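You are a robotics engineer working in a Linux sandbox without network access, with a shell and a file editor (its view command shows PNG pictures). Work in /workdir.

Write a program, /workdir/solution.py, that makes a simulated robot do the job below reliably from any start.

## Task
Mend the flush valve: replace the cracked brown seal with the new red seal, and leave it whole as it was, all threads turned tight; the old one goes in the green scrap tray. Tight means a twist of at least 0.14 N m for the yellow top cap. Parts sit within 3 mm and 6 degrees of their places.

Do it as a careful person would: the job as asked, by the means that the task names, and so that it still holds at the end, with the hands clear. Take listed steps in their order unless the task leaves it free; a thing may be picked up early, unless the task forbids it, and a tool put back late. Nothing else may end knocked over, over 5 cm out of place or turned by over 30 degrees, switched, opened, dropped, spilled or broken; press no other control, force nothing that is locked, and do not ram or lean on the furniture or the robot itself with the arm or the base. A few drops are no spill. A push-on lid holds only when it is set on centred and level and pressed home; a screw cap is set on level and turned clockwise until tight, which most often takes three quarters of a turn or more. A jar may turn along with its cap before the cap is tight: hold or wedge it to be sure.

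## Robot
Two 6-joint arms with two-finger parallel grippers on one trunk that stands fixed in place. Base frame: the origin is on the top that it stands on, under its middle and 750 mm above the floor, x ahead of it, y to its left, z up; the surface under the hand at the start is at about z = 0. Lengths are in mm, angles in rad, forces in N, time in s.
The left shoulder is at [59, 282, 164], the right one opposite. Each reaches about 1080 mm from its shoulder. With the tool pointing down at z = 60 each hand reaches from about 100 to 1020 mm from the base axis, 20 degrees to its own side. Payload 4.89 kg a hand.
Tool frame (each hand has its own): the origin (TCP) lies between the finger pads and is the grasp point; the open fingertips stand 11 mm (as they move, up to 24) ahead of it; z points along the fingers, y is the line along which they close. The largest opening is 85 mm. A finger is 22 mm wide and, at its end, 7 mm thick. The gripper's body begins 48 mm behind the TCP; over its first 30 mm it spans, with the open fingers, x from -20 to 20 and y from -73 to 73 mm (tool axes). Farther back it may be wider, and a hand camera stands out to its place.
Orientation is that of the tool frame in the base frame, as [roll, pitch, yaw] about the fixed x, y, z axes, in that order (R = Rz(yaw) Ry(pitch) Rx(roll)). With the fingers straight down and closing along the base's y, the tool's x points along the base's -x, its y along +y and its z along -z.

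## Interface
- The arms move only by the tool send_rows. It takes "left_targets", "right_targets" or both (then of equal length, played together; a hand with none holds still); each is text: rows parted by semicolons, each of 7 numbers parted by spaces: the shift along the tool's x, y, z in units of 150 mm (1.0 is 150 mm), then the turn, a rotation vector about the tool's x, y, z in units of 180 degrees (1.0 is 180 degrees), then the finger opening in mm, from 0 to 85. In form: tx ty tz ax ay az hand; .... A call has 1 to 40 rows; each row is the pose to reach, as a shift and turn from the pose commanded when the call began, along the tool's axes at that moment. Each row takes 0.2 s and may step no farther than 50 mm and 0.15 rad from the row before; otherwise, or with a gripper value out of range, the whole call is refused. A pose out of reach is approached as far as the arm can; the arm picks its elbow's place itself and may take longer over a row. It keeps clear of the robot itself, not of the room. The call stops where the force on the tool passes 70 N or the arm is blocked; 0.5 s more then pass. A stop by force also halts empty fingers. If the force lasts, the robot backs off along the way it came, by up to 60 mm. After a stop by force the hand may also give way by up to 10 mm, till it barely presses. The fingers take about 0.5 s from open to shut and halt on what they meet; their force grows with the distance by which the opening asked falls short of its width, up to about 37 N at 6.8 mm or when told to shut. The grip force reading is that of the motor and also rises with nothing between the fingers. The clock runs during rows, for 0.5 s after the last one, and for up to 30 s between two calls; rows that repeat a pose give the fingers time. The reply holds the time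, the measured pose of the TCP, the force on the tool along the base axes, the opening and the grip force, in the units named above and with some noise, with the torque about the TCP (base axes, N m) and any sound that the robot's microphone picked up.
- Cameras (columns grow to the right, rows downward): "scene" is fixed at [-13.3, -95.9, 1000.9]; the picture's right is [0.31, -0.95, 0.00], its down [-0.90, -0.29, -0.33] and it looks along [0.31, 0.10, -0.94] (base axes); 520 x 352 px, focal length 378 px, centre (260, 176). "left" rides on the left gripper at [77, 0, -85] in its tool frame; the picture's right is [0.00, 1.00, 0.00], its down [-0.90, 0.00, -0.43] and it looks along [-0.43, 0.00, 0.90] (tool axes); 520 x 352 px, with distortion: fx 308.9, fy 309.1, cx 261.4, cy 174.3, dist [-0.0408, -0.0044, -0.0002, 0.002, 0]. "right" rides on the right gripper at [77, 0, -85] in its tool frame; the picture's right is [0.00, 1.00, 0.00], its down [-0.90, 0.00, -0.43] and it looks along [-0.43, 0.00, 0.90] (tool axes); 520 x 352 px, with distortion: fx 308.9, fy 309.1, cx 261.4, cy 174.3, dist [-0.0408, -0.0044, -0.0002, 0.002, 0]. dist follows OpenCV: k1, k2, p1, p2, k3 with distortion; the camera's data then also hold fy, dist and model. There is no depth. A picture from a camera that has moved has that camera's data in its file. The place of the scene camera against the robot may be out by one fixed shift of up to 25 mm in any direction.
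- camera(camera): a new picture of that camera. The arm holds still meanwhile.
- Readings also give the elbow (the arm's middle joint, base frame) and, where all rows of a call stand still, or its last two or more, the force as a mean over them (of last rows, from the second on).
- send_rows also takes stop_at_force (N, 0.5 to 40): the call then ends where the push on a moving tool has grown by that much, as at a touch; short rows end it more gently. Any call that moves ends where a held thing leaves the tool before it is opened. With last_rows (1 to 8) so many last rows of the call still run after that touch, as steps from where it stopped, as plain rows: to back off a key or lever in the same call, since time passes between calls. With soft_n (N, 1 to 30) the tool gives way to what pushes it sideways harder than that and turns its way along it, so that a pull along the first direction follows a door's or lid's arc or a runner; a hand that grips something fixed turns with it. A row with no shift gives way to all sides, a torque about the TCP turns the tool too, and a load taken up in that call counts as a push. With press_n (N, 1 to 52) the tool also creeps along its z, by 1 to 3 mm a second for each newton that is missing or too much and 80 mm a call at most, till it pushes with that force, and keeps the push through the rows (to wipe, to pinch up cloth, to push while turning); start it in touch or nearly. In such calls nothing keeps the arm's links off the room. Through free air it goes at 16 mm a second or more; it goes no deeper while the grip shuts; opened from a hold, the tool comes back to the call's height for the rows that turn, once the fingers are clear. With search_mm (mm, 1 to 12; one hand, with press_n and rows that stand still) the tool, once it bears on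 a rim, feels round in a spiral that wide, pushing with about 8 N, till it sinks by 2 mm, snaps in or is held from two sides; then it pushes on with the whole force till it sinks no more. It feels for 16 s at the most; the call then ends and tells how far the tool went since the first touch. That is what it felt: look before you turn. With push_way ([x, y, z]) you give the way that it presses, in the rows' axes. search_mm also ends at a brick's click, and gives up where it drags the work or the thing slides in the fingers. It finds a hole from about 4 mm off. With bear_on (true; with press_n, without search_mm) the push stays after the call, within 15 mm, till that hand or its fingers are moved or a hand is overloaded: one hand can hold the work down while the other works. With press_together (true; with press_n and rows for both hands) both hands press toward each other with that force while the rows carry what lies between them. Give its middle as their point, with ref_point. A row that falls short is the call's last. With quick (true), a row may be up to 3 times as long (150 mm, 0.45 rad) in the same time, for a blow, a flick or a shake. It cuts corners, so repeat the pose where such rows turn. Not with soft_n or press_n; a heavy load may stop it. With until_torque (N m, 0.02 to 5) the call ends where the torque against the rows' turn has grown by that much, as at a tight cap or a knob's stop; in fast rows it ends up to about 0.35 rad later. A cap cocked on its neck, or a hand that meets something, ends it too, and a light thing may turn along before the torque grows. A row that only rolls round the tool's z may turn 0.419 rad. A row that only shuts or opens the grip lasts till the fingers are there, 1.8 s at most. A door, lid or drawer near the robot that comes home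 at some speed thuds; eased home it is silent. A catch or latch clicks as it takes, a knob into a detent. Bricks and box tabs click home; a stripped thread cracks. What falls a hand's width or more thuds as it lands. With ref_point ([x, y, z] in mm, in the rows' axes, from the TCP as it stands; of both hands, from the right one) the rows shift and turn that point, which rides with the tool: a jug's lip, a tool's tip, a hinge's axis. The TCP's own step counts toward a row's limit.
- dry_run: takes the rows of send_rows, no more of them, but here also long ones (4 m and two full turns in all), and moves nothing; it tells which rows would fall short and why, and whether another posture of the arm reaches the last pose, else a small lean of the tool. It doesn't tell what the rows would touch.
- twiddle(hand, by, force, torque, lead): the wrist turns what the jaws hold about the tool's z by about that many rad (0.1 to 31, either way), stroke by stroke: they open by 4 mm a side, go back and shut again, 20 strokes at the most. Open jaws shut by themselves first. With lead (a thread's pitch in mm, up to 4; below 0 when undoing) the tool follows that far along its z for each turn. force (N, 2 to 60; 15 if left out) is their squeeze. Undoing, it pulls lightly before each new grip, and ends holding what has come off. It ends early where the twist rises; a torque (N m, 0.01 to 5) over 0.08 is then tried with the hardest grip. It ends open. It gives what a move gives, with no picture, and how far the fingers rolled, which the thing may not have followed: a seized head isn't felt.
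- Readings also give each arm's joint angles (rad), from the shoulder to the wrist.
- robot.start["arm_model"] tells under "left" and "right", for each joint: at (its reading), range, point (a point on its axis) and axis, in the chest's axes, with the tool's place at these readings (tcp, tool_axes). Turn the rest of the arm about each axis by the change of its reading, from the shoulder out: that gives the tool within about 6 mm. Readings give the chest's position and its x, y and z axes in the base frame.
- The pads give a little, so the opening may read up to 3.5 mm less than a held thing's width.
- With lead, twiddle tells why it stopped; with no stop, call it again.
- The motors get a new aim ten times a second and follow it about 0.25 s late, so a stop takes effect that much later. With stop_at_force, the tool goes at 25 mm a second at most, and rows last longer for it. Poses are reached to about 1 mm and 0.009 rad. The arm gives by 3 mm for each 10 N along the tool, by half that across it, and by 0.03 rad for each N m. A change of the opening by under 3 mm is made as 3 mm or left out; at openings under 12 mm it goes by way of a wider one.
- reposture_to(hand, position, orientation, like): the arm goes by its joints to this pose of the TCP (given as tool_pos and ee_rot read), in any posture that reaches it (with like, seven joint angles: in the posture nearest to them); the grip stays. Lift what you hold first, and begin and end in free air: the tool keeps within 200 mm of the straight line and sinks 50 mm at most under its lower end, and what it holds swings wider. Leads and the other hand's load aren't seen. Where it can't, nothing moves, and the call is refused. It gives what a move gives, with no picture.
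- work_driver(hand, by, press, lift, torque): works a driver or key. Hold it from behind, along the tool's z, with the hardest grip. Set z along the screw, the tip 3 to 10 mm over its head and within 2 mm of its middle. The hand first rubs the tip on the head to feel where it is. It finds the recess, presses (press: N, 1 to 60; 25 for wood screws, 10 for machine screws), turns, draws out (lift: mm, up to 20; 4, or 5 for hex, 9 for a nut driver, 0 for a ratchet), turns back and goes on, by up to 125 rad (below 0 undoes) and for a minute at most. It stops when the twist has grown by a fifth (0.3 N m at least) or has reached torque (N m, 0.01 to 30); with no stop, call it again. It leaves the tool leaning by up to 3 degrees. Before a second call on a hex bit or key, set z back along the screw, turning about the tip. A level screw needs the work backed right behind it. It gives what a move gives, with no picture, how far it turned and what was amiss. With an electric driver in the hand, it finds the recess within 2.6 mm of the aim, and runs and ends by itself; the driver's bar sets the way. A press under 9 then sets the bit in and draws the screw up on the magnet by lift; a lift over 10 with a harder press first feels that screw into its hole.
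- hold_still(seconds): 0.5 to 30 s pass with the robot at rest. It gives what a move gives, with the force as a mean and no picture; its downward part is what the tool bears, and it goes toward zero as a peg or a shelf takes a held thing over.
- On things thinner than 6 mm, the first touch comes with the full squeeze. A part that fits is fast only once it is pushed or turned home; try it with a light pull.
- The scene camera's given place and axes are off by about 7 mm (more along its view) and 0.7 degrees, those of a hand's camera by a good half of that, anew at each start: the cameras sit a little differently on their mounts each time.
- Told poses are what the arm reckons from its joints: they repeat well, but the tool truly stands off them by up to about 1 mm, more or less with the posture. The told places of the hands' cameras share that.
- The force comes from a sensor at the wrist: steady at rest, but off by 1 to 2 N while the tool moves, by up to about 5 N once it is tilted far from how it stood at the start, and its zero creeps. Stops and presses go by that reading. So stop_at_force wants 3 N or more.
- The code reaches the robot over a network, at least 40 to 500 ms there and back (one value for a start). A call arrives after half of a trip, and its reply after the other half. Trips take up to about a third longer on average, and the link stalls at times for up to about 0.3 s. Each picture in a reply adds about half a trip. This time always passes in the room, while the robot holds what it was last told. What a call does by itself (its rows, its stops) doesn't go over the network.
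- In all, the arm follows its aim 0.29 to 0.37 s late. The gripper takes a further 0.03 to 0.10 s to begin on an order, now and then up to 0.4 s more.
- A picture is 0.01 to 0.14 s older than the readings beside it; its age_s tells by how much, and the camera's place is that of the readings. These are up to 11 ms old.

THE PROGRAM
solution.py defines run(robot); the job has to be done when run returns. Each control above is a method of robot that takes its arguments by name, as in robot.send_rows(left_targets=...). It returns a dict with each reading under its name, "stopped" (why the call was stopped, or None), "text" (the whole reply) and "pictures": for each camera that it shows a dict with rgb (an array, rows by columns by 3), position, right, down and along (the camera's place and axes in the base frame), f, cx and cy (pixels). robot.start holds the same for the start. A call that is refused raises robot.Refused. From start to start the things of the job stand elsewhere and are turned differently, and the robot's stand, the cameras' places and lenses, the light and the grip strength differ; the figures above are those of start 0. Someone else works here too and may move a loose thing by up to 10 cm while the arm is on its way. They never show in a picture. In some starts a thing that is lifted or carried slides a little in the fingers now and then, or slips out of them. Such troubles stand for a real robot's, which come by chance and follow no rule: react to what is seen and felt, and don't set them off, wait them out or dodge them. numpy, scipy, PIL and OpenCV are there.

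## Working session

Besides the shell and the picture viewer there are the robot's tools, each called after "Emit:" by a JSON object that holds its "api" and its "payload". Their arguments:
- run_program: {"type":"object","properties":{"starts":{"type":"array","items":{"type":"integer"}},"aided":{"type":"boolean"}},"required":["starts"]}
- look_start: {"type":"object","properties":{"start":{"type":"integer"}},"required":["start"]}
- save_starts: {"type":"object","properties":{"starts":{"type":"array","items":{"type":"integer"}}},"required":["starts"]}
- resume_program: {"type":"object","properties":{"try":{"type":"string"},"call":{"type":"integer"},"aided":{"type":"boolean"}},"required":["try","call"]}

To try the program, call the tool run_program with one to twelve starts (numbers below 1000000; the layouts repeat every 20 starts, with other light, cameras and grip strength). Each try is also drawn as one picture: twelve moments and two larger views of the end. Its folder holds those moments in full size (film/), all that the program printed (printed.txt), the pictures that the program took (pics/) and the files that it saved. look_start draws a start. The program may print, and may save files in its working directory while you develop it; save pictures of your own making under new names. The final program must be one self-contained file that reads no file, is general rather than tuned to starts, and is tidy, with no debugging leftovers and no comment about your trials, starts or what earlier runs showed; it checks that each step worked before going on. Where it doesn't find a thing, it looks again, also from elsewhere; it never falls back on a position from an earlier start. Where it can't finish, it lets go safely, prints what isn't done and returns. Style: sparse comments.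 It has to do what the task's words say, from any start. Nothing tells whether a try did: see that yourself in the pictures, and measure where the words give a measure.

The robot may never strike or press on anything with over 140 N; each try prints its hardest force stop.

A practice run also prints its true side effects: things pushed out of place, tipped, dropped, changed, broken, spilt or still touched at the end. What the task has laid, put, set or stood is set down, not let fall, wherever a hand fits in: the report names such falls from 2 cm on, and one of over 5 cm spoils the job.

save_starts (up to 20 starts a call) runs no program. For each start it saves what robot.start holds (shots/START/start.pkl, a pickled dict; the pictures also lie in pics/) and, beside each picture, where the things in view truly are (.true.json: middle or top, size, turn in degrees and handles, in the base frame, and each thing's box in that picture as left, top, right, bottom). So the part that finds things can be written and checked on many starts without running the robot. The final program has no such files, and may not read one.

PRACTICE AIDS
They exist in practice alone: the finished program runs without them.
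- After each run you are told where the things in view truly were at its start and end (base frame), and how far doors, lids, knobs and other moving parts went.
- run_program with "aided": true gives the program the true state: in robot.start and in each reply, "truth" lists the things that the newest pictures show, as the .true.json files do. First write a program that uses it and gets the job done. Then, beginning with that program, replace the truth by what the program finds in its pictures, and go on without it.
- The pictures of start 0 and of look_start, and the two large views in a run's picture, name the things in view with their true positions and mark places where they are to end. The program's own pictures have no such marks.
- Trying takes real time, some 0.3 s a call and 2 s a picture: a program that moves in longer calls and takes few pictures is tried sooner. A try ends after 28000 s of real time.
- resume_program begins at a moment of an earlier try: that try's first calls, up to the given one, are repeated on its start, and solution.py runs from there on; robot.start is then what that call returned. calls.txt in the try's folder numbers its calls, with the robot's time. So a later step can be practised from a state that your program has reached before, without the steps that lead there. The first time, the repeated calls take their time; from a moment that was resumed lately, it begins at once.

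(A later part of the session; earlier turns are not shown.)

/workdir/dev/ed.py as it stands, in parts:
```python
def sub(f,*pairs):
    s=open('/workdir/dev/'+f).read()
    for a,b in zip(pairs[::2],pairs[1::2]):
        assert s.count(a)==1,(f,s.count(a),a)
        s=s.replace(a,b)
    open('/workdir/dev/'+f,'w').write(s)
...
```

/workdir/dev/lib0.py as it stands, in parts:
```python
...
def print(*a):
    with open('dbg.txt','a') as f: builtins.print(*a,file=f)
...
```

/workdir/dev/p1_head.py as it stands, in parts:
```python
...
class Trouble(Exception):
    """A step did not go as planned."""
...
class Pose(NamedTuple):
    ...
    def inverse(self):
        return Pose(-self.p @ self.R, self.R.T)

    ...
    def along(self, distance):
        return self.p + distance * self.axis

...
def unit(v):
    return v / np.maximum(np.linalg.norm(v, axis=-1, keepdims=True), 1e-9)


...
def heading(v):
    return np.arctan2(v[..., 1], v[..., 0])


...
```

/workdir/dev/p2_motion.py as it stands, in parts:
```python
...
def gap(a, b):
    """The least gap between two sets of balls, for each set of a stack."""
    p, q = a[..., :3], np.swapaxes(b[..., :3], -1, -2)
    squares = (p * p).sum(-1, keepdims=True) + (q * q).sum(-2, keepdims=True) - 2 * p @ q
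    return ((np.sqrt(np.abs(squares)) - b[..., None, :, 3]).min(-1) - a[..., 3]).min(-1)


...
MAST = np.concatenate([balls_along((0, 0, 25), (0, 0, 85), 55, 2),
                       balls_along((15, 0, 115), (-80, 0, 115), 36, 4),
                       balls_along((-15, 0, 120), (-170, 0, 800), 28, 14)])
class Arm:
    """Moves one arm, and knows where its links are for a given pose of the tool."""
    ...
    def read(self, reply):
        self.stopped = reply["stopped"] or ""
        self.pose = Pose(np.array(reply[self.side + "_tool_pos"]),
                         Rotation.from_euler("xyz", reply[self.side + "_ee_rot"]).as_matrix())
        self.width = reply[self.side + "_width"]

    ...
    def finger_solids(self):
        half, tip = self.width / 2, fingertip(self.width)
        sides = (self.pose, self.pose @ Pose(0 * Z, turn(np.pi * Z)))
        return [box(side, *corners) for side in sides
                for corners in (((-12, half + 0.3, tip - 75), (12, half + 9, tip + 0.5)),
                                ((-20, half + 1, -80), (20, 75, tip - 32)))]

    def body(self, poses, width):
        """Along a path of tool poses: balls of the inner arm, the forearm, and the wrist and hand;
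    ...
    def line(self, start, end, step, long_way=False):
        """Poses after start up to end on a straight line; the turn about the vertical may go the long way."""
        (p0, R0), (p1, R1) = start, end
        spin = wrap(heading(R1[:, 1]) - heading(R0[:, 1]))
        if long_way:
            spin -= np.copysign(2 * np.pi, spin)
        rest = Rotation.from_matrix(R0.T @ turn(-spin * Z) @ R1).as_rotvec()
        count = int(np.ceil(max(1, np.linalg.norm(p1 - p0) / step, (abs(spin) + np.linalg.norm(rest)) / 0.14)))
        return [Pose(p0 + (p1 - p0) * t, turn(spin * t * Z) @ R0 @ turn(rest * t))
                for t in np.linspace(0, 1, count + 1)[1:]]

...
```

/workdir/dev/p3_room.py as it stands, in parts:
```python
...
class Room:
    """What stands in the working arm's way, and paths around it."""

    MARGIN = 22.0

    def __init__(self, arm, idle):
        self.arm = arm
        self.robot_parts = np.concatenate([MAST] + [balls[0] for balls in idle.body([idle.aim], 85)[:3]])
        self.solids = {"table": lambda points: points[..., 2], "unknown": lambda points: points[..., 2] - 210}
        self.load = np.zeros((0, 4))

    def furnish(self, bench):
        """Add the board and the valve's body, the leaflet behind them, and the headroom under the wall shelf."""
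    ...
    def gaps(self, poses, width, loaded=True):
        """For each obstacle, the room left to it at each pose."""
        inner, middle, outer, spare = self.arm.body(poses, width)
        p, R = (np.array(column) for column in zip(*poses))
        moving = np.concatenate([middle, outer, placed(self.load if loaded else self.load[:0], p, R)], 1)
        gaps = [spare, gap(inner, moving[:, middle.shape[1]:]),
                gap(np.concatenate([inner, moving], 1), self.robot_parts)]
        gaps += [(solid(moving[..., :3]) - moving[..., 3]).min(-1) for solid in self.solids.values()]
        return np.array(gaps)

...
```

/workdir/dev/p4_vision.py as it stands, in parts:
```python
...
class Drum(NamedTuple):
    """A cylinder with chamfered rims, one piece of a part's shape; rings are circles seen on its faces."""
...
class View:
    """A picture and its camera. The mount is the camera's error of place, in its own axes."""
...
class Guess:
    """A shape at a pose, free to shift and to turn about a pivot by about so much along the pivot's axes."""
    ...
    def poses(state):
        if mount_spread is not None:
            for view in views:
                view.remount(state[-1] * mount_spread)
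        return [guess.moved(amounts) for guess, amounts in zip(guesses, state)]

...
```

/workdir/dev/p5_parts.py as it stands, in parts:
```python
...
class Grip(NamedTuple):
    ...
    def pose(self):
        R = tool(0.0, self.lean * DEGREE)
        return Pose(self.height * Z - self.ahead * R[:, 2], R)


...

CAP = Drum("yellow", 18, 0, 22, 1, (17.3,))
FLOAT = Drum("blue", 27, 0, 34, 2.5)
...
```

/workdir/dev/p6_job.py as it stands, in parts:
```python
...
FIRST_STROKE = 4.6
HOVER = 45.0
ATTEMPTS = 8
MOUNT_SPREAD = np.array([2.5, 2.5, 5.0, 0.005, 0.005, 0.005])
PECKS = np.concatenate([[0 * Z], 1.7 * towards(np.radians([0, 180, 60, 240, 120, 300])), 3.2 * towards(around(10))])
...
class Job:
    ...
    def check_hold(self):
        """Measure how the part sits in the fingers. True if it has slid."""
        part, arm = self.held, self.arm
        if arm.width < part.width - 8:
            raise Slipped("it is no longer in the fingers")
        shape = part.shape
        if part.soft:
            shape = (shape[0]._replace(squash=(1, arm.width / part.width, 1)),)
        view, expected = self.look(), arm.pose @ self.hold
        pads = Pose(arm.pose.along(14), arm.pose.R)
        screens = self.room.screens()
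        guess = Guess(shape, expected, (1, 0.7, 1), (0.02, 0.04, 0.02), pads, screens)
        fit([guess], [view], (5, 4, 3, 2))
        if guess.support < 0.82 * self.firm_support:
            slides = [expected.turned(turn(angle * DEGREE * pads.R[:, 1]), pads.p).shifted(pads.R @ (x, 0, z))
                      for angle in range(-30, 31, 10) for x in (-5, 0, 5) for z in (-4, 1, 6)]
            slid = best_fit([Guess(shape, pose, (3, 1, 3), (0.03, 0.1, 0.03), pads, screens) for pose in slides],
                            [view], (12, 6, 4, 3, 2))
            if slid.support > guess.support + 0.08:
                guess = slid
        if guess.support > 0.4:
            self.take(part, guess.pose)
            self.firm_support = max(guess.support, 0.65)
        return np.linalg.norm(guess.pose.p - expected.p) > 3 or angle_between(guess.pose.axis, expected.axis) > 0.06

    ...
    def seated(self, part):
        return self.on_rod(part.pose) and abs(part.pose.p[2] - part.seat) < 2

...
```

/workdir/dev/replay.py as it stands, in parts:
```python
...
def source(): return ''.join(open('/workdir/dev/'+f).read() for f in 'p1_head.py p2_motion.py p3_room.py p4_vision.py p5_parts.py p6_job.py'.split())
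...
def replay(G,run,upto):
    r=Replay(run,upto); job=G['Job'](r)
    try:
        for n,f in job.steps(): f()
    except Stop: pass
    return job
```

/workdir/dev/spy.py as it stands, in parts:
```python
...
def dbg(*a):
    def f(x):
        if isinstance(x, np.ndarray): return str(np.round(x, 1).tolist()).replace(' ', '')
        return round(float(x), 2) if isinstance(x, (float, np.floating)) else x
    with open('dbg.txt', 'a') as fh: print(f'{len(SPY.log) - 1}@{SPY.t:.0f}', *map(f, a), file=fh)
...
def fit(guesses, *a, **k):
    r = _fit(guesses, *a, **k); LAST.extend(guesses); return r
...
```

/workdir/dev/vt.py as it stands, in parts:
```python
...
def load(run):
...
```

```bash
cd /workdir/dev && sed -n '331,$p' p6_job.py; cat spy.py mk.sh rep.sh
```

```text
            hand = hand.shifted(seen.p - part.pose.p)
            arm.move(hand.shifted(-HOVER * hand.axis))
        if arm.feel(HOVER * hand.axis, 8) and np.linalg.norm(arm.pose.p - hand.p) > 3:
            raise Trouble("the fingers met something on their way")
        if screwed:
            return self.unscrew(grip)
        arm.fingers(0)
        if abs(arm.width - part.width) > 6:
            raise Trouble("the fingers missed it")
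        self.take(part, hand @ grip.pose().inverse())
        self.firm_support = 0.6
        self.check_hold()
        arm.shift(rise * Z)
        self.check_hold()

    def unscrew(self, grip):
        arm, self.tight = self.arm, False
        for _ in range(8):
            arm.twiddle(by=-25, force=30, lead=-PITCH)
            if arm.width < self.cap.width - 8:
                raise Trouble("the fingers missed it")
            if arm.width < self.cap.width + 3:
                arm.grip = 0
                if self.cap_is_free():
                    self.take(self.cap, arm.pose @ grip.pose().inverse())
                    self.check_hold()
                    return
                arm.fingers(self.cap.width + 18)
            arm.grip = self.cap.width + 18
            arm.move(Pose(at_height(self.bench.p, arm.pose.p[2]), tool(heading(arm.pose.R[:, 0]))))
        raise Trouble("it does not come off")

    def cap_is_free(self):
        """Raise the cap by stages. The valve is light, so if it still hangs by the thread, let it down again."""
        seat = at_height(self.bench.p, self.lift.seat)
        for rise in (0, 5, 10):
            self.arm.shift(rise * Z)
            screens = [CAP.solid(self.arm.pose @ self.cap.grips[0].pose().inverse())]
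            guess = Guess((FLOAT_ON_TUBE,), Pose(seat), (1.5, 1.5, 8), screens=screens)
            fit([guess], [self.look()], (16, 8, 4, 3, 2))
            raised = guess.pose.p[2] - seat[2]
            if raised > 2.5:
                self.arm.feel(-(raised + 3) * Z, 4, 1.5)
                return False
        return True

    # ------------------------------------------------------------ placing

    def carry(self, targets, rise, least=0.0, stroke=0.0):
        """Bring the held part over the best of the targets, each (cost, pose), making up for any slide.

        The hand must have room down to `least` above the target, and for a clockwise stroke there.
        """
        for _ in range(4):
            options = []
            for cost, target in targets:
                now = self.arm.aim @ self.hold
                nearest = swing(now.axis, target.axis) @ now.R
                for spin in around(24):
                    spot = Pose(target.p, turn(spin * target.axis) @ nearest)
                    hand = spot @ self.hold.inverse()
                    low = hand.shifted(least * Z)
                    turns = [low.turned(turn(-angle * Z), spot.p) for angle in np.arange(0, stroke, 0.4) + 0.4]
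                    poses = [hand.shifted(rise * Z), low, *(turns or [low.shifted(-HOVER * hand.axis)])]
                    if hand.axis[2] < -0.3:
                        options.append((cost + self.hand_cost(hand), poses, spot))
            spot = self.room.enter(options, self.held.width + 16)[2]
            if not self.check_hold():
                return spot
        raise Trouble("it keeps sliding in the fingers")

    def align(self, spot):
        """Move the held part to a pose, by the difference to where it was last seen."""
        self.arm.move(spot @ self.hold.inverse() @ self.arm.pose.inverse() @ self.arm.aim, 10)

    def release(self, part, pose):
        self.arm.fingers(part.width + 16)
        self.held, self.room.load = None, self.room.load[:0]
        self.settle(part, pose)
        self.arm.shift(-HOVER * self.arm.aim.axis)

    def lower(self, part, spot):
        """Let the part down on what lies under it, and let go."""
        arm = self.arm
        self.align(spot.shifted(((arm.pose @ self.hold).p - spot.p)[2] * Z))
        arm.feel(-((arm.pose @ self.hold).p[2] - spot.p[2] - 10) * Z, 6)
        if (arm.pose @ self.hold).p[2] - spot.p[2] > 14:
            self.room.solids[f"thing at {spot.p.round()}"] = cylinder(Pose(spot.p), 20, 0, 25)
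            raise Trouble("something lies where it was to go")
        if not arm.feel(-16 * Z, 4, 1.5):
            raise Trouble("nothing is there to bear it")
        arm.shift(1.5 * Z)
        self.release(part, spot)

    def set_aside(self, part):
        """Stand the part on a free place of the board. A seal goes on the cap, so that its rim stays free."""
        targets = []
        if part is self.new and self.stands_aside(self.cap):
            targets.append((0, Pose(self.cap.pose.p + self.cap.top * Z)))
        crowd = union(self.room.screens("leaflet"))
        for y in range(-220, 221, 40):
            place = self.bench.p + self.bench.R @ (115, y, BOARD)
            if crowd(place + 12 * Z) > 55:
                cost = 2000 * (part is self.new) + abs(y - (45 if part is self.cap else -70))
                targets.append((cost, Pose(place)))
                if part is self.cap and (self.arm.pose @ self.hold).axis[2] < -0.5:
                    targets += [(cost, Pose(place + CAP.radius * Z, R)) for R in ATTITUDES[7::3]]
        self.lower(part, self.carry(sorted(targets, key=lambda target: target[0])[:8], 30, 9))

    def scrap(self, part):
        for _ in range(3):
            spot = self.carry([(0, Pose(self.tray.p + TRAY_FLOOR * Z))], 45, 10)
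            view, floor = self.look(), spot.p + 36 * towards(around(24))
            shown = view.shows(floor, [union([drum.solid(self.arm.pose @ self.hold) for drum in part.shape])])
            if view.sample(view.mask("green"), view.project(floor)[None])[0][shown].mean() > 0.9:
                return self.lower(part, spot)
            self.find_tray()
        raise Trouble("the tray is not where it was")

    def slide_on(self, part):
        """Thread the part on the rod, feeling round for it if need be, and slide it down to its seat."""
        arm, seat = self.arm, at_height(self.bench.p, part.seat)
        spot = self.carry([(0, Pose(seat))], ROD_TOP + 7 - part.seat)
        for peck in PECKS:
            self.align(Pose(at_height(seat + arm.aim.R @ peck, ROD_TOP + 4), spot.R))
            arm.feel(-16 * Z, 4, 1.5)
            if (arm.pose @ self.hold).p[2] < ROD_TOP - 6:
                break
            arm.shift(8 * Z)
            self.check_hold()
        else:
            raise Trouble("it does not go on the rod")
        for force in (6, 8, 12):
            if not arm.feel((part.seat + 6 - (arm.pose @ self.hold).p[2]) * Z, force):
                break
        arm.feel(-11 * Z, 6, 1.5)
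        if (arm.pose @ self.hold).p[2] > part.seat + 2.5:
            raise Trouble("it sticks on the rod")
        arm.shift(1.5 * Z)
        self.release(part, Pose(seat))

    def screw_on(self, cap):
        arm, tip = self.arm, at_height(self.bench.p, ROD_TOP)
        if angle_between(self.hold.axis, -Z) > 20 * DEGREE:
            return self.set_aside(cap)
        spot = self.carry([(0, Pose(tip))], 10, stroke=FIRST_STROKE)
        for peck in PECKS[:7]:
            self.align(Pose(tip + peck + 4 * Z, spot.R))
            if not arm.feel(-12 * Z, 4, 1.5):
                raise Trouble("the rod is not under it")
            if self.thread_takes():
                break
            arm.shift(10 * Z)
            self.check_hold()
        else:
            raise Trouble("its thread does not take")
        height = (arm.pose @ self.hold).p[2]
        arm.fingers(cap.width + 18)
        self.held, self.room.load = None, self.room.load[:0]
        self.settle(cap, Pose(at_height(tip, cap.seat)))
        for _ in range(4):
            arm.move(Pose(at_height(tip, height), tool(heading(arm.pose.R[:, 0]))) @ Pose(-24 * Z))
            arm.twiddle(by=25, force=30, lead=PITCH, torque=TWIST)
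            self.tight, height = "rose to the torque" in arm.stopped, arm.pose.p[2] - 24
            if self.tight:
                break
        arm.shift(HOVER * Z)

    def thread_takes(self):
        """Give the cap its first turn under a light push. If it is not drawn down, turn it back."""
        arm = self.arm

        def stroke(angle):
            pivot = (arm.aim @ self.hold).p
            poses = [arm.aim.turned(turn(part * Z), pivot) for part in np.linspace(0, angle, 36)[1:]]
            arm.send(poses + poses[-1:] * 3, press_n=4, until_torque=TWIST)

        arm.send([arm.aim] * 5, press_n=4)
        before = arm.pose
        stroke(-FIRST_STROKE)
        if before.p[2] - arm.pose.p[2] > PITCH * FIRST_STROKE / (4 * np.pi):
            return True
        stroke((heading(before.R[:, 0]) - heading(arm.pose.R[:, 0]) + 0.1) % (2 * np.pi))
        return False


def rest_pose(arm):
    return Pose(np.array([335.0, arm.sign * 400.0, CRUISE]), tool(np.pi))


def run(robot):
    job = Job(robot)
    steps = job.steps()
    try:
        while steps:
            steps[0][1]()
            steps.pop(0)
        print("The valve has its new seal and is tight; the old seal is in the scrap tray.")
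    except (Trouble, robot.Refused) as trouble:
        print(f"Stopped: {trouble}. Not done: {'; '.join(name for name, _ in steps)}.")
    try:
        if job.room:
            job.finish()
    except (Trouble, robot.Refused) as trouble:
        print(f"The hand could not be taken back: {trouble}.")


import pickle as _pickle, time as _time, traceback as _tb
NAMES = {'yellow cap': ('yellow top cap', 11), 'lift tube': ('grey lift tube', 50), 'brown seal': ('cracked brown seal', 3), 'red seal': ('new red seal', 3), 'float': ('blue float', 17)}
class Spy:
    def __init__(s, robot):
        s.r = robot; s.log = []; s.tag = []; s.t = 0; s.truth = {}
        s.start = robot.start; s.Refused = robot.Refused
        s.log.append(dict(call='start', tag='', rep=robot.start))
    def __getattr__(s, name):
        def call(**kw):
            rep = getattr(s.r, name)(**kw)
            s.t = rep.get('time_s') or s.t
            if name == 'camera': s.truth = {t['name']: t for t in rep.get('truth', [])}
            s.log.append(dict(call=name, tag='/'.join(s.tag[-2:]), kw={k: v for k, v in kw.items() if 'targets' not in k}, rep=rep, mount=JOB.mount))
            if name != 'dry_run' and rep.get('stopped') and 'as was asked' not in rep['stopped'] and 'rose to the torque' not in rep['stopped']: dbg('STOP', name, rep['stopped'][:90], rep[JOB.arm.side + '_tool_pos'] if JOB.arm else '')
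            if name == 'dry_run' and 'fall short' in rep['text']: dbg('DRY', rep['text'][:150])
            if name != 'dry_run' and 'sound' in rep.get('text', ''): dbg('SOUND', [l for l in rep['text'].split('\n') if 'sound' in l])
            return rep
        return call
def dbg(*a):
    def f(x):
        if isinstance(x, np.ndarray): return str(np.round(x, 1).tolist()).replace(' ', '')
        return round(float(x), 2) if isinstance(x, (float, np.floating)) else x
    with open('dbg.txt', 'a') as fh: print(f'{len(SPY.log) - 1}@{SPY.t:.0f}', *map(f, a), file=fh)
def _err(part, pose):
    n, h = NAMES[part.name]; t = SPY.truth.get(n)
    return ('err', pose.along(h) - t['centre'], 'tilt', round(pose.tilt / DEGREE), t['tilt']) if t else ('at', pose.p, round(pose.tilt / DEGREE))
_fit = fit; LAST = []
def fit(guesses, *a, **k):
    r = _fit(guesses, *a, **k); LAST.extend(guesses); return r
def _sup(): 
    r = f'{max([g.support for g in LAST] or [0]):.2f}/{len(LAST)}'; LAST.clear(); return r
def _wrap(name, after=None):
    orig = getattr(Job, name)
    def w(self, *a, **k):
        SPY.tag.append(name + ('.' + a[0].name[:3] if a and isinstance(a[0], Part) else ''))
        if after: LAST.clear()
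        try:
            r = orig(self, *a, **k)
            if after: after(self, r, *a)
            return r
        except Trouble as e:
            if not hasattr(e, 'seen'): e.seen = 1; dbg('TROUBLE', '/'.join(SPY.tag), e, self.arm.pose.p if self.arm else '')
            raise
        finally: SPY.tag.pop()
    setattr(Job, name, w)
_wrap('spot', lambda j, r, part, *a: (r is None or np.abs(_err(part, r)[1]).max() > 2.2) and dbg('spot', part.name, *(_err(part, r) if r else ['NONE']), _sup()))
_wrap('seek', lambda j, r, part: dbg('seek', part.name, *_err(part, part.pose), _sup()))
_wrap('check_hold', lambda j, r: (r or 'slide_on' in ''.join(SPY.tag[-3:]) or 'screw_on' in ''.join(SPY.tag[-3:]) or len(LAST) > 1) and dbg('hold', SPY.tag[-2], j.held.name[:3], 'SLID' * bool(r), *_err(j.held, j.arm.pose @ j.hold), 'in', j.hold.along(j.held.grips[0].height), round(np.degrees(np.arctan2(j.hold.axis[0], -j.hold.axis[2]))), 'w', j.arm.width, 'az', round(np.degrees(heading(j.arm.pose.R[:, 1]) + np.pi / 2)), _sup()))
_wrap('calibrate', lambda j, r, v: dbg('calib', r, j.mount[:3], j.bench.p if r else v, _sup()))
_wrap('cap_is_free', lambda j, r: dbg('free', r, np.array([g.pose.p[2] - 78 for g in LAST]), _sup()))
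_wrap('thread_takes', lambda j, r: dbg('takes', r, np.array([l['rep'][j.arm.side + '_tool_pos'][2] for l in SPY.log[-4:] if l['call'] == 'send_rows'])))
for _n in 'pick locate set_aside scrap slide_on screw_on back_off carry lower finish get_bearings unscrew'.split(): _wrap(_n)
_init = Job.__init__
def _newinit(self, robot):
    global JOB
    JOB = self; _init(self, robot)
Job.__init__ = _newinit
_run = run
def run(robot):
    global SPY
    SPY = Spy(robot); t = _time.process_time()
    try: _run(SPY); dbg('END cpu', _time.process_time() - t)
    except Exception: dbg('CRASH', _tb.format_exc()[-700:])
    finally: _pickle.dump(SPY.log, open('log.pkl', 'wb'))
#!/bin/bash
cd /workdir/dev; cat p1_head.py p2_motion.py p3_room.py p4_vision.py p5_parts.py p6_job.py "$@" > ../solution.py; python3 -m pyflakes ../solution.py 2>&1 | grep -v "No module" | head; python3 -c "import runpy; runpy.run_path('../solution.py')"
#!/bin/bash
cd /workdir/runs; n=$(ls | sed 's/_.*//' | sort -n | tail -1); for d in ${1:-$n}_start*; do echo "== $d"; cut -c1-${2:-170} $d/dbg.txt; done
```

View /workdir/start0/pics/000_scene.png

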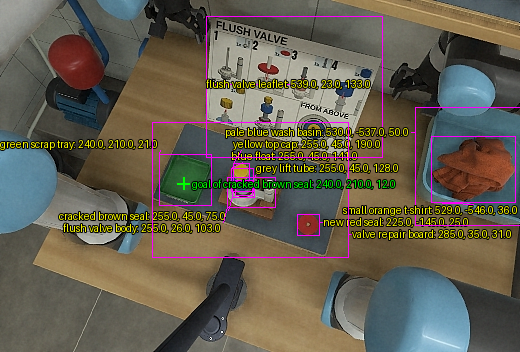

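```bash
cd /workdir/dev && cat replay.py show.py ed.py vt.py; ls ../runs; ./rep.sh 012 150 | grep -v DRY | head -70
```

```text
import pickle,sys,os,time
import numpy as np
np.set_printoptions(linewidth=200,suppress=True,precision=2)
def source(): return ''.join(open('/workdir/dev/'+f).read() for f in 'p1_head.py p2_motion.py p3_room.py p4_vision.py p5_parts.py p6_job.py'.split())
class Stop(BaseException): pass
class Replay:
    class Refused(Exception): pass
    def __init__(s,run,upto):
        s.log=pickle.load(open(f'/workdir/runs/{run}/log.pkl','rb')); s.start=s.log[0]['rep']; s.i=0; s.upto=upto
    def __getattr__(s,name):
        def call(**kw):
            if name=='dry_run':
                if s.log[s.i+1]['call']!='dry_run': return dict(text='')
            else:
                while s.log[s.i+1]['call']=='dry_run': s.i+=1
            if s.i>=s.upto: raise Stop
            s.i+=1; assert s.log[s.i]['call']==name,(s.i,name,s.log[s.i]['call'])
            return s.log[s.i]['rep']
        return call
def replay(G,run,upto):
    r=Replay(run,upto); job=G['Job'](r)
    try:
        for n,f in job.steps(): f()
    except Stop: pass
    return job
import sys,pickle
from mont import mont
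def pics(run,cam=None):
    log=pickle.load(open(f'/workdir/runs/{run}/log.pkl','rb'))
    return [(i,l['tag'],c,p) for i,l in enumerate(log) for c,p in (l['rep'].get('pictures') or {}).items() if cam in (None,c) and l['call']!='start']
if __name__=='__main__':
    cols=int(sys.argv[1]); sc=float(sys.argv[2]); ims=[];tags=[]
    for a in sys.argv[3:]:
        run,_,sel=a.partition(':')
        P=pics(run)
        if not sel: print([(i,t,c[0]) for i,t,c,p in P]); continue
        for s in sel.split(','):
            m=[x for x in P if x[1]==s or str(x[0])==s][:1]
            for i,t,c,p in m: ims.append(p['rgb']); tags.append(f'{run[-7:]} {i} {t}')
    if ims: mont(ims,cols,'/workdir/v/a.png',sc,tags)
def sub(f,*pairs):
    s=open('/workdir/dev/'+f).read()
    for a,b in zip(pairs[::2],pairs[1::2]):
        assert s.count(a)==1,(f,s.count(a),a)
        s=s.replace(a,b)
    open('/workdir/dev/'+f,'w').write(s)
def cut(f,a,b,new):
    s=open('/workdir/dev/'+f).read(); i=s.index(a); j=s.index(b,i) if b else len(s)
    open('/workdir/dev/'+f,'w').write(s[:i]+new+s[j:])
import pickle,glob,time,sys
import numpy as np
exec(open('/workdir/dev/p1_head.py').read()+open('/workdir/dev/p4_vision.py').read())
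from mont import mont
np.set_printoptions(linewidth=200,suppress=True,precision=2)
def fingers(hand,w):
    tip=fingertip(w)
    return [box(hand,(-12,min(a,b),tip-75),(12,max(a,b),tip+.5)) for s in(-1,1) for a,b in [(s*(w/2+.3),s*(w/2+9))]]+[box(hand,(-20,min(a,b),-80),(20,max(a,b),tip-32)) for s in(-1,1) for a,b in [(s*(w/2+1),s*75)]]
def load(run):
    log=pickle.load(open(f'/workdir/runs/{run}/log.pkl','rb')); out={}
    for l in log:
        r=l['rep']
        if 'left_tool_pos' in r: hand=Pose(np.array(r['left_tool_pos']),Rotation.from_euler('xyz',r['left_ee_rot']).as_matrix()); w=r['left_width']
        if l['call']=='camera' and 'left' in r['pictures'] and l['tag'] not in out:
            out[l['tag']]=dict(pic=r['pictures']['left'],hand=hand,w=w,truth={t['name']:t for t in r.get('truth',[])})
    V=np.array([x for x in log[0]['rep']['truth'] if x['name']=='yellow top cap'][0]['centre'])*[1,1,0]
    return V,out
def view(d,mount=np.zeros(6)): return View(d['pic'],mount,fingers(d['hand'],d['w']))
def draw(v,guesses,s=3,crop=None):
    im=cv2.resize(v.rgb.astype(np.uint8),None,fx=s,fy=s,interpolation=cv2.INTER_CUBIC); allp=[]
    for g in guesses:
        for d in g.shape:
            pts,n,om=v.outline(d,g.pose); P=g.pose.p+pts@g.pose.R.T; px=v.project(P); allp.append(px)
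            sh=v.shows(P,[o.solid(h.pose) for h in guesses for o in h.shape if o is not d]); off=v.edges(px,n,om,d.colour,2)
            for q,a,o in zip(px,sh,off):
                c=(128,0,255) if not a else (0,255,0) if abs(o)<1.3 else (255,0,0)
                cv2.circle(im,tuple(((q+.5)*s-.5).round().astype(int)),1,c,-1)
    if crop:
        a=np.concatenate(allp); c=(a.max(0)+a.min(0))/2; x,y=(np.clip(c-crop/2,0,v.size-crop)*s).astype(int); im=im[y:y+crop*s,x:x+crop*s]
    return im
SPREAD=np.array([2.5,2.5,5,.005,.005,.005])
002_start0
003_start0
004_start0
005_start0
006_start0
006_start10
006_start13
006_start19
006_start2
006_start7
007_start10
007_start19
007_start2
007_start7
008_start19
008_start2
009_start19
009_start2
010_start1
010_start19
010_start2
010_start3
010_start4
010_start5
010_start6
010_start8
011_start7
012_start19
012_start2
012_start6
012_start8
== 012_start19
24@39 calib True [0.7,-1.9,2.7] [154.7,44.9,0.0] 0.92/2
85@68 seek red seal err [-0.1,-0.4,1.1] tilt 0 0 1.00/39
93@111 STOP twiddle it has come off its thread and is still held [155.2, 44.8, 208.3]
96@114 free False [5.6] 0.97/1
99@150 STOP twiddle it has come off its thread and is still held [154.7, 44.1, 211.4]
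102@153 free False [6.3] 0.95/1
105@202 STOP twiddle it has come off its thread and is still held [154.3, 45.6, 216.5]
111@207 free True [0.8,0.8,0.8] 1.00/3
194@340 hold carry red  err [1.5,2.9,1.3] tilt 0 0 in [3.4,0.1,9.1] -32 w 51.6 az 60 0.89/1
198@345 hold slide_on.red red  err [1.8,2.8,1.8] tilt 0 0 in [3.6,0.1,8.9] -32 w 51.6 az 60 0.88/1
202@349 hold slide_on.red red  err [1.5,2.3,1.9] tilt 0 0 in [3.5,0.0,9.0] -32 w 51.6 az 60 0.87/1
206@354 hold slide_on.red red  err [1.9,3.2,2.0] tilt 0 1 in [3.4,-0.0,8.8] -32 w 51.6 az 60 0.87/1
210@358 hold slide_on.red red  err [2.3,2.9,2.0] tilt 0 0 in [3.5,-0.0,8.8] -32 w 51.6 az 60 0.86/1
214@362 hold slide_on.red red  err [1.9,2.4,2.2] tilt 1 0 in [3.4,0.1,8.7] -32 w 51.6 az 60 0.91/1
218@366 hold slide_on.red red  err [1.2,3.0,1.9] tilt 0 1 in [3.5,0.0,9.0] -32 w 51.6 az 60 0.86/1
222@371 hold slide_on.red red  err [1.9,2.5,2.1] tilt 0 0 in [3.5,0.1,8.8] -32 w 51.6 az 60 0.87/1
228@386 TROUBLE slide_on.red it sticks on the rod [156.9,49.2,92.9]
253@425 hold carry red  err [0.1,0.2,1.0] tilt 0 0 in [0.5,-0.0,11.9] -32 w 53.6 az 75 0.91/1
277@466 STOP send_rows stopped in row 6 (left hand): the held thing left the tool; the commanded pose is now the  [259.0, -6.5, 203.7]
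277@466 TROUBLE slide_on.lif/carry the part slipped out of the fingers [259.0,-6.5,203.7]
281@470 spot lift tube NONE 0.27/2
284@474 spot lift tube NONE 0.10/2
293@486 seek lift tube err [0.1,-0.1,0.3] tilt 0 0 0.94/39
304@509 hold carry lif  err [0.8,1.3,1.4] tilt 0 1 in [0.9,-0.1,14.0] -12 w 22.0 az 60 0.70/1
328@555 hold carry yel SLID err [-0.4,-1.4,1.0] tilt 3 2 in [2.4,0.7,6.4] 1 w 34.8 az -75 0.88/64
331@563 hold carry yel  err [-0.6,-1.2,0.4] tilt 2 2 in [2.5,0.8,6.9] -1 w 34.8 az -75 0.87/1
335@576 takes True [214.1,207.9,206.8,205.1]
348@668 END cpu 65.85
== 012_start2
24@43 calib True [2.2,0.9,-5.3] [254.3,195.9,0.0] 0.87/2
37@64 seek red seal err [-0.6,1.1,2.1] tilt 0 0 0.98/39
47@196 STOP twiddle it has come off its thread and is still held [253.3, 197.3, 216.8]
53@202 free True [0.9,0.8,0.8] 0.75/3
105@328 hold carry bro  err [2.0,-0.5,1.3] tilt 3 4 in [2.1,-0.2,11.1] -35 w 51.6 az 0 0.64/64
140@394 hold carry red  err [-0.1,0.1,0.9] tilt 0 1 in [-0.3,-0.2,13.5] -31 w 53.5 az 45 0.91/1
164@444 hold carry lif  err [-0.6,1.8,0.9] tilt 1 1 in [1.0,-0.4,14.2] -12 w 22.1 az 60 0.70/1
189@499 hold carry yel  err [0.6,0.0,1.5] tilt 1 3 in [2.4,-0.1,10.1] -2 w 34.8 az -45 0.74/1
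193@513 takes True [217.6,213.8,213.5,209.2]
200@597 spot yellow cap err [0.4,0.2,-2.4] tilt 0 0 0.95/2
207@690 STOP twiddle it has come off its thread and is still held [252.8, 196.6, 213.0]
210@694 free False [5.7] 0.66/1
213@731 STOP twiddle it has come off its thread and is still held [253.5, 195.9, 216.6]
219@737 free True [0.5,0.8,1.0] 0.76/3
223@741 hold carry yel  err [0.3,-0.2,1.5] tilt 0 2 in [0.9,0.3,9.9] 1 w 35.3 az -49 0.65/1
227@756 takes True [216.7,210.5,210.2,208.1]
240@848 END cpu 55.74
== 012_start6
24@36 calib True [1.3,0.7,-10.0] [254.8,44.8,0.0] 0.85/2
37@52 seek red seal err [-0.1,-0.8,1.3] tilt 0 0 0.99/39
47@175 STOP twiddle it has come off its thread and is still held [253.5, 45.4, 218.1]
53@179 free True [0.9,0.7,0.6] 0.92/3
103@266 hold carry bro SLID err [1.0,1.6,0.9] tilt 4 4 in [2.7,0.3,12.2] -36 w 52.1 az 60 0.68/1
131@305 hold carry red  err [1.9,0.8,1.6] tilt 1 2 in [-0.3,0.5,13.2] -34 w 52.4 az 45 0.83/1
135@309 hold slide_on.red red  err [1.6,0.5,1.6] tilt 0 0 in [-0.4,0.5,13.1] -34 w 52.4 az 45 0.81/1
159@350 hold carry lif  err [0.4,-0.1,1.3] tilt 0 0 in [1.5,0.3,15.3] -12 w 21.3 az 60 0.71/1
163@354 hold slide_on.lif lif  err [-0.0,0.4,1.5] tilt 1 0 in [1.5,0.5,14.9] -12 w 21.3 az 60 0.71/1
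189@401 hold carry yel  err [-0.9,0.1,-0.3] tilt 4 2 in [0.8,0.3,12.5] -2 w 35.3 az -60 0.79/1
193@414 takes True [220.1,211.7,211.5,209.5]
207@608 STOP twiddle it has come off its thread and is still held [254.2, 45.5, 216.6]
213@612 free True [0.9,0.6,0.8] 0.93/3
217@615 hold carry yel  err [-0.2,-0.6,0.5] tilt 3 1 in [0.2,0.3,10.4] -1 w 35.7 az -70 0.69/1
221@628 takes True [217.5,210.5,210.5,208.2]
234@716 END cpu 38.69
== 012_start8
24@42 calib True [0.4,-0.8,2.5] [254.5,45.3,0.0] 0.92/2
37@63 seek red seal err [-0.6,-0.0,0.5] tilt 0 0 0.98/39
47@193 STOP twiddle it has come off its thread and is still held [253.7, 45.8, 217.4]
53@198 free True [0.9,0.8,0.7] 0.98/3
128@354 hold carry red  err [-0.1,2.2,1.1] tilt 0 0 in [1.1,0.4,10.6] -32 w 52.0 az 90 0.90/1
```

```bash
cd /workdir/dev && cat > held.py <<'EOF'
from replay import *
exec(source())
import glob
NAMES = {'cap': ('yellow top cap', 11), 'lift': ('grey lift tube', 50), 'old': ('cracked brown seal', 3), 'new': ('new red seal', 3)}
def records(runs):
    """pictures with job state just before them"""
    for run in runs:
        log=pickle.load(open(f'/workdir/runs/{run}/log.pkl','rb'))
        for i,l in enumerate(log):
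            r=l['rep']
            if 'left_tool_pos' in r and l['call']!='dry_run': hand=Pose(np.array(r['left_tool_pos']),Rotation.from_euler('xyz',r['left_ee_rot']).as_matrix()); w=r['left_width']
            if l['call']=='camera' and 'left' in r['pictures']:
                yield dict(run=run,i=i,tag=l['tag'],pic=r['pictures']['left'],hand=hand,w=w,mount=l['mount'],truth={t['name']:t for t in r.get('truth',[])})
def fingers(hand,w):
    a=Arm.__new__(Arm); a.pose=hand; a.width=w; return a.finger_solids()
RUNS=['011_start7','012_start19','012_start2','012_start6','012_start8']
if __name__=='__main__':
  last=None
  for d in records(RUNS):
    t=d['truth'].get('new red seal')
    if 'check_hold' in d['tag'] and t and np.linalg.norm(np.array(t['centre'])-d['hand'].p)<25:
        key=(d['run'],d['tag'],round(d['w']))
        if key==last: continue
        last=key
        v=View(d['pic'],d['mount'],fingers(d['hand'],d['w']))
        c=np.array(t['centre']); h=d['hand']
        y=unit(h.R[:,1]*[1,1,0]); R=np.column_stack([np.cross(y,Z),y,Z])
        out=[]
        ray=unit(c-v.camera.p)
        for sx,sy in ((1,d['w']/56),(1,1),(1,.975),(1,.955),(1.02,.955)):
            sh=(Drum('red',28,0,6,.3,(6.25,27.8),(sx,sy,1)),)
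            g=Guess(sh,Pose(c-3*Z,R),(3,3,3),(.03,.05,.03),Pose(h.along(14),h.R))
            fit([g],[v],(8,5,4,3,2)); e=g.pose.along(3)-c
            out.append(f'{e@ray:5.1f} {np.linalg.norm(e-(e@ray)*ray):3.1f} {g.support:.2f}')
        print(d['run'][-7:],d['i'],d['tag'][:10],d['w'],h.inverse().p@np.zeros(3)+((c-h.p)@h.R).round(1),' | '.join(out))
EOF
python3 held.py
```

```text
_start7 124 pick.red/c 52.4 [ 1.1 -0.3 14.7]  -1.2 0.8 0.84 |   2.6 0.9 0.89 |   0.6 0.8 0.85 |  -0.1 0.8 0.86 |   0.6 0.8 0.84
_start7 127 carry/chec 52.4 [ 0.9  0.5 14.8]  -2.2 1.0 0.82 |   2.1 0.8 0.82 |   0.8 1.0 0.78 |  -0.4 1.1 0.80 |  -0.1 1.1 0.80
_start7 131 slide_on.r 52.4 [ 0.8  0.6 15.3]  -2.4 0.9 0.78 |   1.9 0.9 0.80 |  -0.1 0.9 0.79 |  -1.1 0.9 0.78 |  -1.1 0.9 0.77
start19 189 pick.red/c 51.6 [ 1.4  0.  11.7]  -2.9 0.3 0.90 |   2.9 0.3 0.95 |   1.0 0.3 0.94 |  -0.3 0.4 0.91 |   0.1 0.4 0.90
start19 194 carry/chec 51.6 [ 1.3  0.3 11.9]  -3.6 0.2 0.89 |   2.1 0.3 0.91 |   0.1 0.3 0.91 |  -1.4 0.3 0.90 |  -1.1 0.3 0.91
start19 198 slide_on.r 51.6 [ 1.7  0.  12.2]  -3.6 0.6 0.88 |   2.0 0.7 0.92 |  -0.0 0.6 0.90 |  -1.6 0.6 0.88 |  -1.3 0.7 0.89
start19 233 carry/chec 51.6 [ 1.1 -0.4 12.3]  -3.7 0.6 0.92 |   1.7 0.7 0.95 |  -0.3 0.6 0.97 |  -1.9 0.6 0.95 |  -1.6 0.7 0.96
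start19 248 pick.red/c 53.6 [ 0.7 -0.2 12.4]  -0.9 0.1 0.88 |   2.6 0.1 0.89 |   0.6 0.1 0.87 |  -1.1 0.1 0.88 |  -0.8 0.1 0.88
start19 253 carry/chec 53.6 [ 0.9  0.  12.9]  -0.2 0.8 0.91 |   3.0 0.9 0.90 |   1.0 0.9 0.91 |  -0.3 0.8 0.90 |  -0.0 0.9 0.90
_start2 135 pick.red/c 53.5 [ 0.3  1.1 13.8]   0.2 1.1 0.89 |   3.9 1.1 0.88 |   2.2 1.1 0.88 |   0.2 1.1 0.89 |   0.4 1.1 0.89
_start2 140 carry/chec 53.5 [ 0.2 -0.1 14.3]  -0.4 0.9 0.91 |   3.0 0.9 0.91 |   1.3 0.9 0.89 |  -0.4 0.9 0.91 |  -0.3 0.9 0.90
_start6 126 pick.red/c 52.4 [-0.8  0.  15.4]  -2.3 1.0 0.90 |   2.7 1.0 0.90 |   1.1 1.0 0.92 |  -0.4 1.0 0.91 |  -0.2 1.1 0.91
_start6 131 carry/chec 52.4 [-1.  -0.2 15.6]  -2.3 1.1 0.82 |   3.1 1.3 0.84 |   1.1 1.3 0.82 |  -0.7 1.2 0.84 |  -0.3 1.2 0.83
_start6 135 slide_on.r 52.4 [-0.8 -0.2 15.3]  -1.8 1.2 0.81 |   3.7 1.3 0.81 |   1.7 1.3 0.85 |   0.0 1.3 0.81 |   0.1 1.3 0.83
_start8 123 pick.red/c 52.0 [-0.3  0.8 11.8]  -2.2 0.4 0.65 |   3.5 0.4 0.71 |   1.4 0.4 0.70 |   0.0 0.4 0.68 |   0.2 0.5 0.69
_start8 128 carry/chec 52.0 [-0.1  0.4 12.7]  -2.6 0.3 0.90 |   2.5 0.4 0.92 |   0.3 0.4 0.90 |  -1.2 0.3 0.90 |  -0.8 0.4 0.90
_start8 132 slide_on.r 52.0 [ 0.3 -0.3 12.5]  -2.0 0.9 0.87 |   2.7 1.0 0.91 |   0.7 0.9 0.92 |  -0.3 0.9 0.89 |   0.0 0.9 0.91
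```

```bash
cd /workdir/dev && cat > stat.py.txt <<'EOF'
from held import *
import collections
res=collections.defaultdict(list)
for d in records(RUNS):
    if 'check_hold' in d['tag'] or 'calib' in d['tag'] or 'free' in d['tag']: continue
    v=View(d['pic'],d['mount'],fingers(d['hand'],d['w']))
    for name,mk,h,rs in (('yellow top cap',lambda r:(Drum('yellow',r,0,22,1,(r-.7,)),),11,(18,17.9,17.8,17.7)),('new red seal',lambda r:(Drum('red',r,0,6,.3,(6.25,r-.2)),),3,(28,28.1,28.2)),('blue float',lambda r:(Drum('blue',r,0,34,2.5),),17,(27,26.9,27.1))):
        t=d['truth'].get(name)
        if not t or name[-3:] not in {'yel':'cap','red':'eal','lif':'oat'}.get(d['tag'].split('.')[-1][:3],''): continue
        c=np.array(t['centre']); out=[]
        if np.linalg.norm(c-v.camera.p)>300: continue
        for r in rs:
            g=Guess(mk(r),Pose(c-h*Z),(6,6,4)); fit([g],[v],(5,3,2,2)); out.append(g.pose.p[2]+h-c[2])
        if g.support>.55: res[name,'rod' if c[2]>70 else 'low'].append(out+[np.linalg.norm(c-v.camera.p),g.support])
for k,a in res.items():
    a=np.array(a); print(k,len(a),'mean',a.mean(0),'sd',a.std(0),'min',a.min(0)[:-2],'max',a.max(0)[:-2])
EOF
python3 stat.py.txt; python3 - <<'EOF'
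import pickle
for r in ['011_start7','012_start19','012_start2','012_start6','012_start8']:
    log=pickle.load(open(f'/workdir/runs/{r}/log.pkl','rb'))
    z=[t['centre'][2] for l in log if l['call']=='camera' for t in l['rep'].get('truth',[]) if t['name']=='yellow top cap']
    print(r,z[0],z[-1], [l['rep']['text'][:400] for l in log if l['call']=='twiddle'][-1:] if r[-1]=='8' else '')
EOF
```

```text
('new red seal', 'low') 21 mean [ -0.78  -1.37  -1.94 207.8    0.96] sd [ 1.21  1.33  1.48 29.53  0.05] min [-3.23 -3.91 -4.65] max [1.03 0.75 0.49]
('yellow top cap', 'rod') 19 mean [ -1.61  -0.99  -0.36   0.28 165.52   0.96] sd [0.4  0.39 0.36 0.36 5.21 0.03] min [-2.37 -1.66 -0.81 -0.16] max [-0.39  0.27  0.95  1.61]
('yellow top cap', 'low') 19 mean [ -3.59  -2.75  -1.85  -1.01 210.29   0.91] sd [ 1.56  1.47  1.33  1.21 30.2   0.05] min [-6.53 -5.63 -4.53 -3.67] max [1.03 1.44 1.54 1.66]
('blue float', 'rod') 35 mean [  0.4    0.98  -0.19 208.26   0.84] sd [ 0.47  0.47  0.49 23.62  0.09] min [-0.55  0.04 -1.24] max [1.45 2.02 0.88]
('new red seal', 'rod') 5 mean [  0.11  -0.5   -1.1  191.98   0.88] sd [0.44 0.43 0.43 4.83 0.01] min [-0.58 -1.18 -1.79] max [ 0.52 -0.09 -0.67]
011_start7 190.0 190.0 
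012_start19 190.0 190.0 
012_start2 190.0 190.0 
012_start6 190.0 190.0 
012_start8 190.0 190.0 ['time_s: 590.0\nleft_tool_pos: [254.5, 45.4, 203.0]\nleft_ee_rot: [3.14, -0.009, 2.763]\nleft_contact_force: [-0.1, 0.0, -0.3]\nleft_mean force: [0.01, 0.07, -0.23]\nleft_ft_torque: [0.01, -0.01, -0.02]\nleft_width: 52.9\nleft_gripper_force: 0.0\nleft_joint angles: [0.768, -0.152, 0.0, 2.084, 1.922, 1.569, 0.389]\nleft_elbow: [8.9, 459.9, 583.9]\nright_tool_pos: [334.8, -399.6, 271.9]\nright_ee_rot: [-3.141, ']
```

```bash
cd /workdir/dev && cat > dry.py <<'EOF'
from replay import *
exec(source())
import re,collections
rows=[]
_cf=Arm.can_follow
def cf(self,poses):
    rb=self.robot; ok=_cf(self,poses); text=rb.log[rb.i]['rep']['text'] if rb.log[rb.i]['call']=='dry_run' else ''
    room=ROOM[0]
    inner,middle,outer,spare=self.body(poses,85)
    mv=np.concatenate([middle,outer],1); n=len(MAST)
    g=[spare.min(),gap(inner,outer).min(),gap(np.concatenate([inner,mv],1),room.robot_parts[:n]).min(),gap(np.concatenate([inner,mv],1),room.robot_parts[n:]).min()]
    why='ok' if ok else 'other' if 'other arm' in text else 'body' if 'body' in text else 'joint' if 'joint' in text else text[:80]
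    rows.append((why,g,poses[-1].p,text)); return ok
Arm.can_follow=cf
ROOM=[0]; _ri=Room.__init__
def ri(self,*a): ROOM[0]=self; _ri(self,*a)
Room.__init__=ri
for run in ['012_start19','012_start2','012_start6']:
    try: replay(globals(),run,10000)
    except Exception as e: print(run,repr(e)[:100])
for why in set(r[0] for r in rows):
    a=np.array([r[1] for r in rows if r[0]==why]); print(why,len(a),'min',a.min(0),'max',a.max(0))
    if why=='ok': print(np.sort(a,0)[:8].T)
    else: print([r[3][:300] for r in rows if r[0]==why][0])
EOF
time python3 dry.py
```

```text
red seal: it sticks on the rod
lift tube: the part slipped out of the fingers
other 48 min [ 17.77 270.21  83.61   7.3 ] max [186.   270.21  91.97  13.56]
left hand would fall short: row 5, 6, 7, 8, 9, 10, 11, 12, 13, 14, 15, 16, 17 (row 5: the arm would meet the other arm; short by 0.0 mm and 0.052 rad; another posture of the arm reaches the last pose)
ok 124 min [13.09 32.98 35.61 19.83] max [186.   274.69 203.44 379.97]
[[13.09 19.39 22.45 26.17 29.37 31.36 31.6  32.52]
 [32.98 34.96 34.96 35.64 36.84 39.93 45.86 48.37]
 [35.61 62.98 69.85 70.55 77.84 77.96 78.98 79.11]
 [19.83 21.06 21.74 21.74 23.63 39.82 40.29 41.98]]
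body 8 min [ 38.82  -2.46 107.28 258.99] max [ 38.82   4.71 107.28 258.99]
left hand would fall short: row 10, 11, 12, 13, 14, 15, 16 (row 10: the arm would meet the robot's body; short by 5.0 mm and 0.035 rad; no clear posture reaches the last pose from here; it does with the tool turned by [0.192, 0.105, -0.14] rad about the base axes)
joint 8 min [ 29.37  34.96  72.85 179.53] max [ 29.37  34.96  81.69 179.53]
left hand would fall short: row 26, 27, 28 (row 26: joint 6 at its end (1 is at the shoulder); short by 3.0 mm and 0.977 rad; another posture of the arm reaches the last pose)
real	2m33.427s
user	2m29.807s
sys	0m2.495s
```

```bash
cd /workdir/dev && cat > dry2.py <<'EOF'
from replay import *
exec(source())
_cf=Arm.can_follow
def cf(self,poses):
    rb=self.robot; ok=_cf(self,poses); text=rb.log[rb.i]['rep']['text'] if rb.log[rb.i]['call']=='dry_run' else ''
    if 'joint 6' in text:
        print(self.limits, [l['rep'].get('left_joint angles') for l in rb.log[:rb.i] if l['call']=='send_rows'][-1])
        print([(round(np.degrees(heading(p.R[:,1])+np.pi/2)),p.p.round().tolist()) for p in poses][::3]); print(self.body(poses,85)[3]); print(rb.log[rb.i]['tag']); raise Stop
    return ok
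Arm.can_follow=cf
import glob
for run in ['012_start19','012_start2','012_start6']:
    if 'joint 6' in open(f'/workdir/runs/{run}/dbg.txt').read(): replay(globals(),run,10000); break
EOF
time python3 dry2.py
```

```text
[[-1.66  1.95]
 [ 0.03  2.86]
 [-1.15  4.76]
 [-3.05  3.05]] [-0.468, -1.028, 0.0, 2.592, 1.567, 1.569, 2.672]
[(0, [237.0, 358.0, 145.0]), (0, [237.0, 358.0, 205.0]), (-8, [236.0, 350.0, 225.0]), (-32, [236.0, 327.0, 225.0]), (-56, [235.0, 303.0, 225.0]), (-80, [234.0, 280.0, 225.0]), (256, [233.0, 256.0, 225.0]), (232, [232.0, 233.0, 225.0]), (208, [231.0, 209.0, 225.0]), (184, [231.0, 186.0, 225.0]), (160, [230.0, 162.0, 225.0]), (136, [229.0, 139.0, 225.0]), (112, [228.0, 116.0, 225.0]), (88, [227.0, 92.0, 225.0]), (64, [227.0, 69.0, 225.0]), (40, [226.0, 45.0, 225.0]), (16, [225.0, 22.0, 225.0]), (0, [224.0, 6.0, 225.0]), (0, [224.0, 6.0, 157.0])]
[ 29.37  29.37  29.37  29.37  29.37  29.37  33.08  37.22  41.76  46.69  52.    57.66  63.64  69.95  76.55  83.42  90.56  97.94 103.47 104.53 105.66 106.88 108.18 109.55 111.01 112.54 114.15 115.84
 117.61 119.45 121.36 123.35 125.41 127.54 129.74 132.01 134.34 136.74 139.21 141.74 144.34 146.99 149.71 152.49 155.33 158.23 161.18 164.2  167.27 170.4  160.   160.   160.   156.51 148.75 148.75]
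locate.red
real	0m42.898s
user	0m40.398s
sys	0m1.373s
```

```bash
cd /workdir/dev && python3 - <<'EOF'
from ed import *
sub('p5_parts.py','CAP = Drum("yellow", 18, 0, 22, 1, (17.3,))','CAP = Drum("yellow", 17.7, 0, 22, 1, (17.0,))')
sub('p6_job.py','squash=(1, arm.width / part.width, 1)','squash=(1, SQUASH, 1)',
'HOVER = 45.0\n','HOVER = 45.0\nSQUASH = 0.968\n',
'abs(part.pose.p[2] - part.seat) < 2','-4 < part.pose.p[2] - part.seat < 2.5',
'> part.seat + 2.5:\n            raise Trouble("it sticks','> part.seat + 4:\n            raise Trouble("it sticks')
sub('p3_room.py','''        self.robot_parts = np.concatenate([MAST] + [balls[0] for balls in idle.body([idle.aim], 85)[:3]])
''','''        idle_links = [balls[0] + (0, 0, 0, self.KEEP_OFF) for balls in idle.body([idle.aim], 85)[:3]]
        self.robot_parts = np.concatenate([MAST, *idle_links])
''','    MARGIN = 22.0\n','    MARGIN, KEEP_OFF = 22.0, 16.0\n',
'gap(inner, moving[:, middle.shape[1]:]),','gap(inner, moving[:, middle.shape[1]:]) - self.KEEP_OFF,')
sub('p2_motion.py','        if long_way:\n','        if long_way and abs(spin) > 0.4:\n')
sub('spy.py',"dbg('DRY', rep['text'][:150])","s.dry += 1","s.t = 0; s.truth = {}","s.t = s.dry = 0; s.truth = {}","dbg('END cpu', _time.process_time() - t)","dbg('END cpu', round(_time.process_time() - t), 'dry', SPY.dry)",
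"and 'rose to the torque' not in rep['stopped']","and 'rose to the torque' not in rep['stopped'] and 'come off its' not in rep['stopped']")
EOF
./mk.sh spy.py
```

```text
(no output)
```

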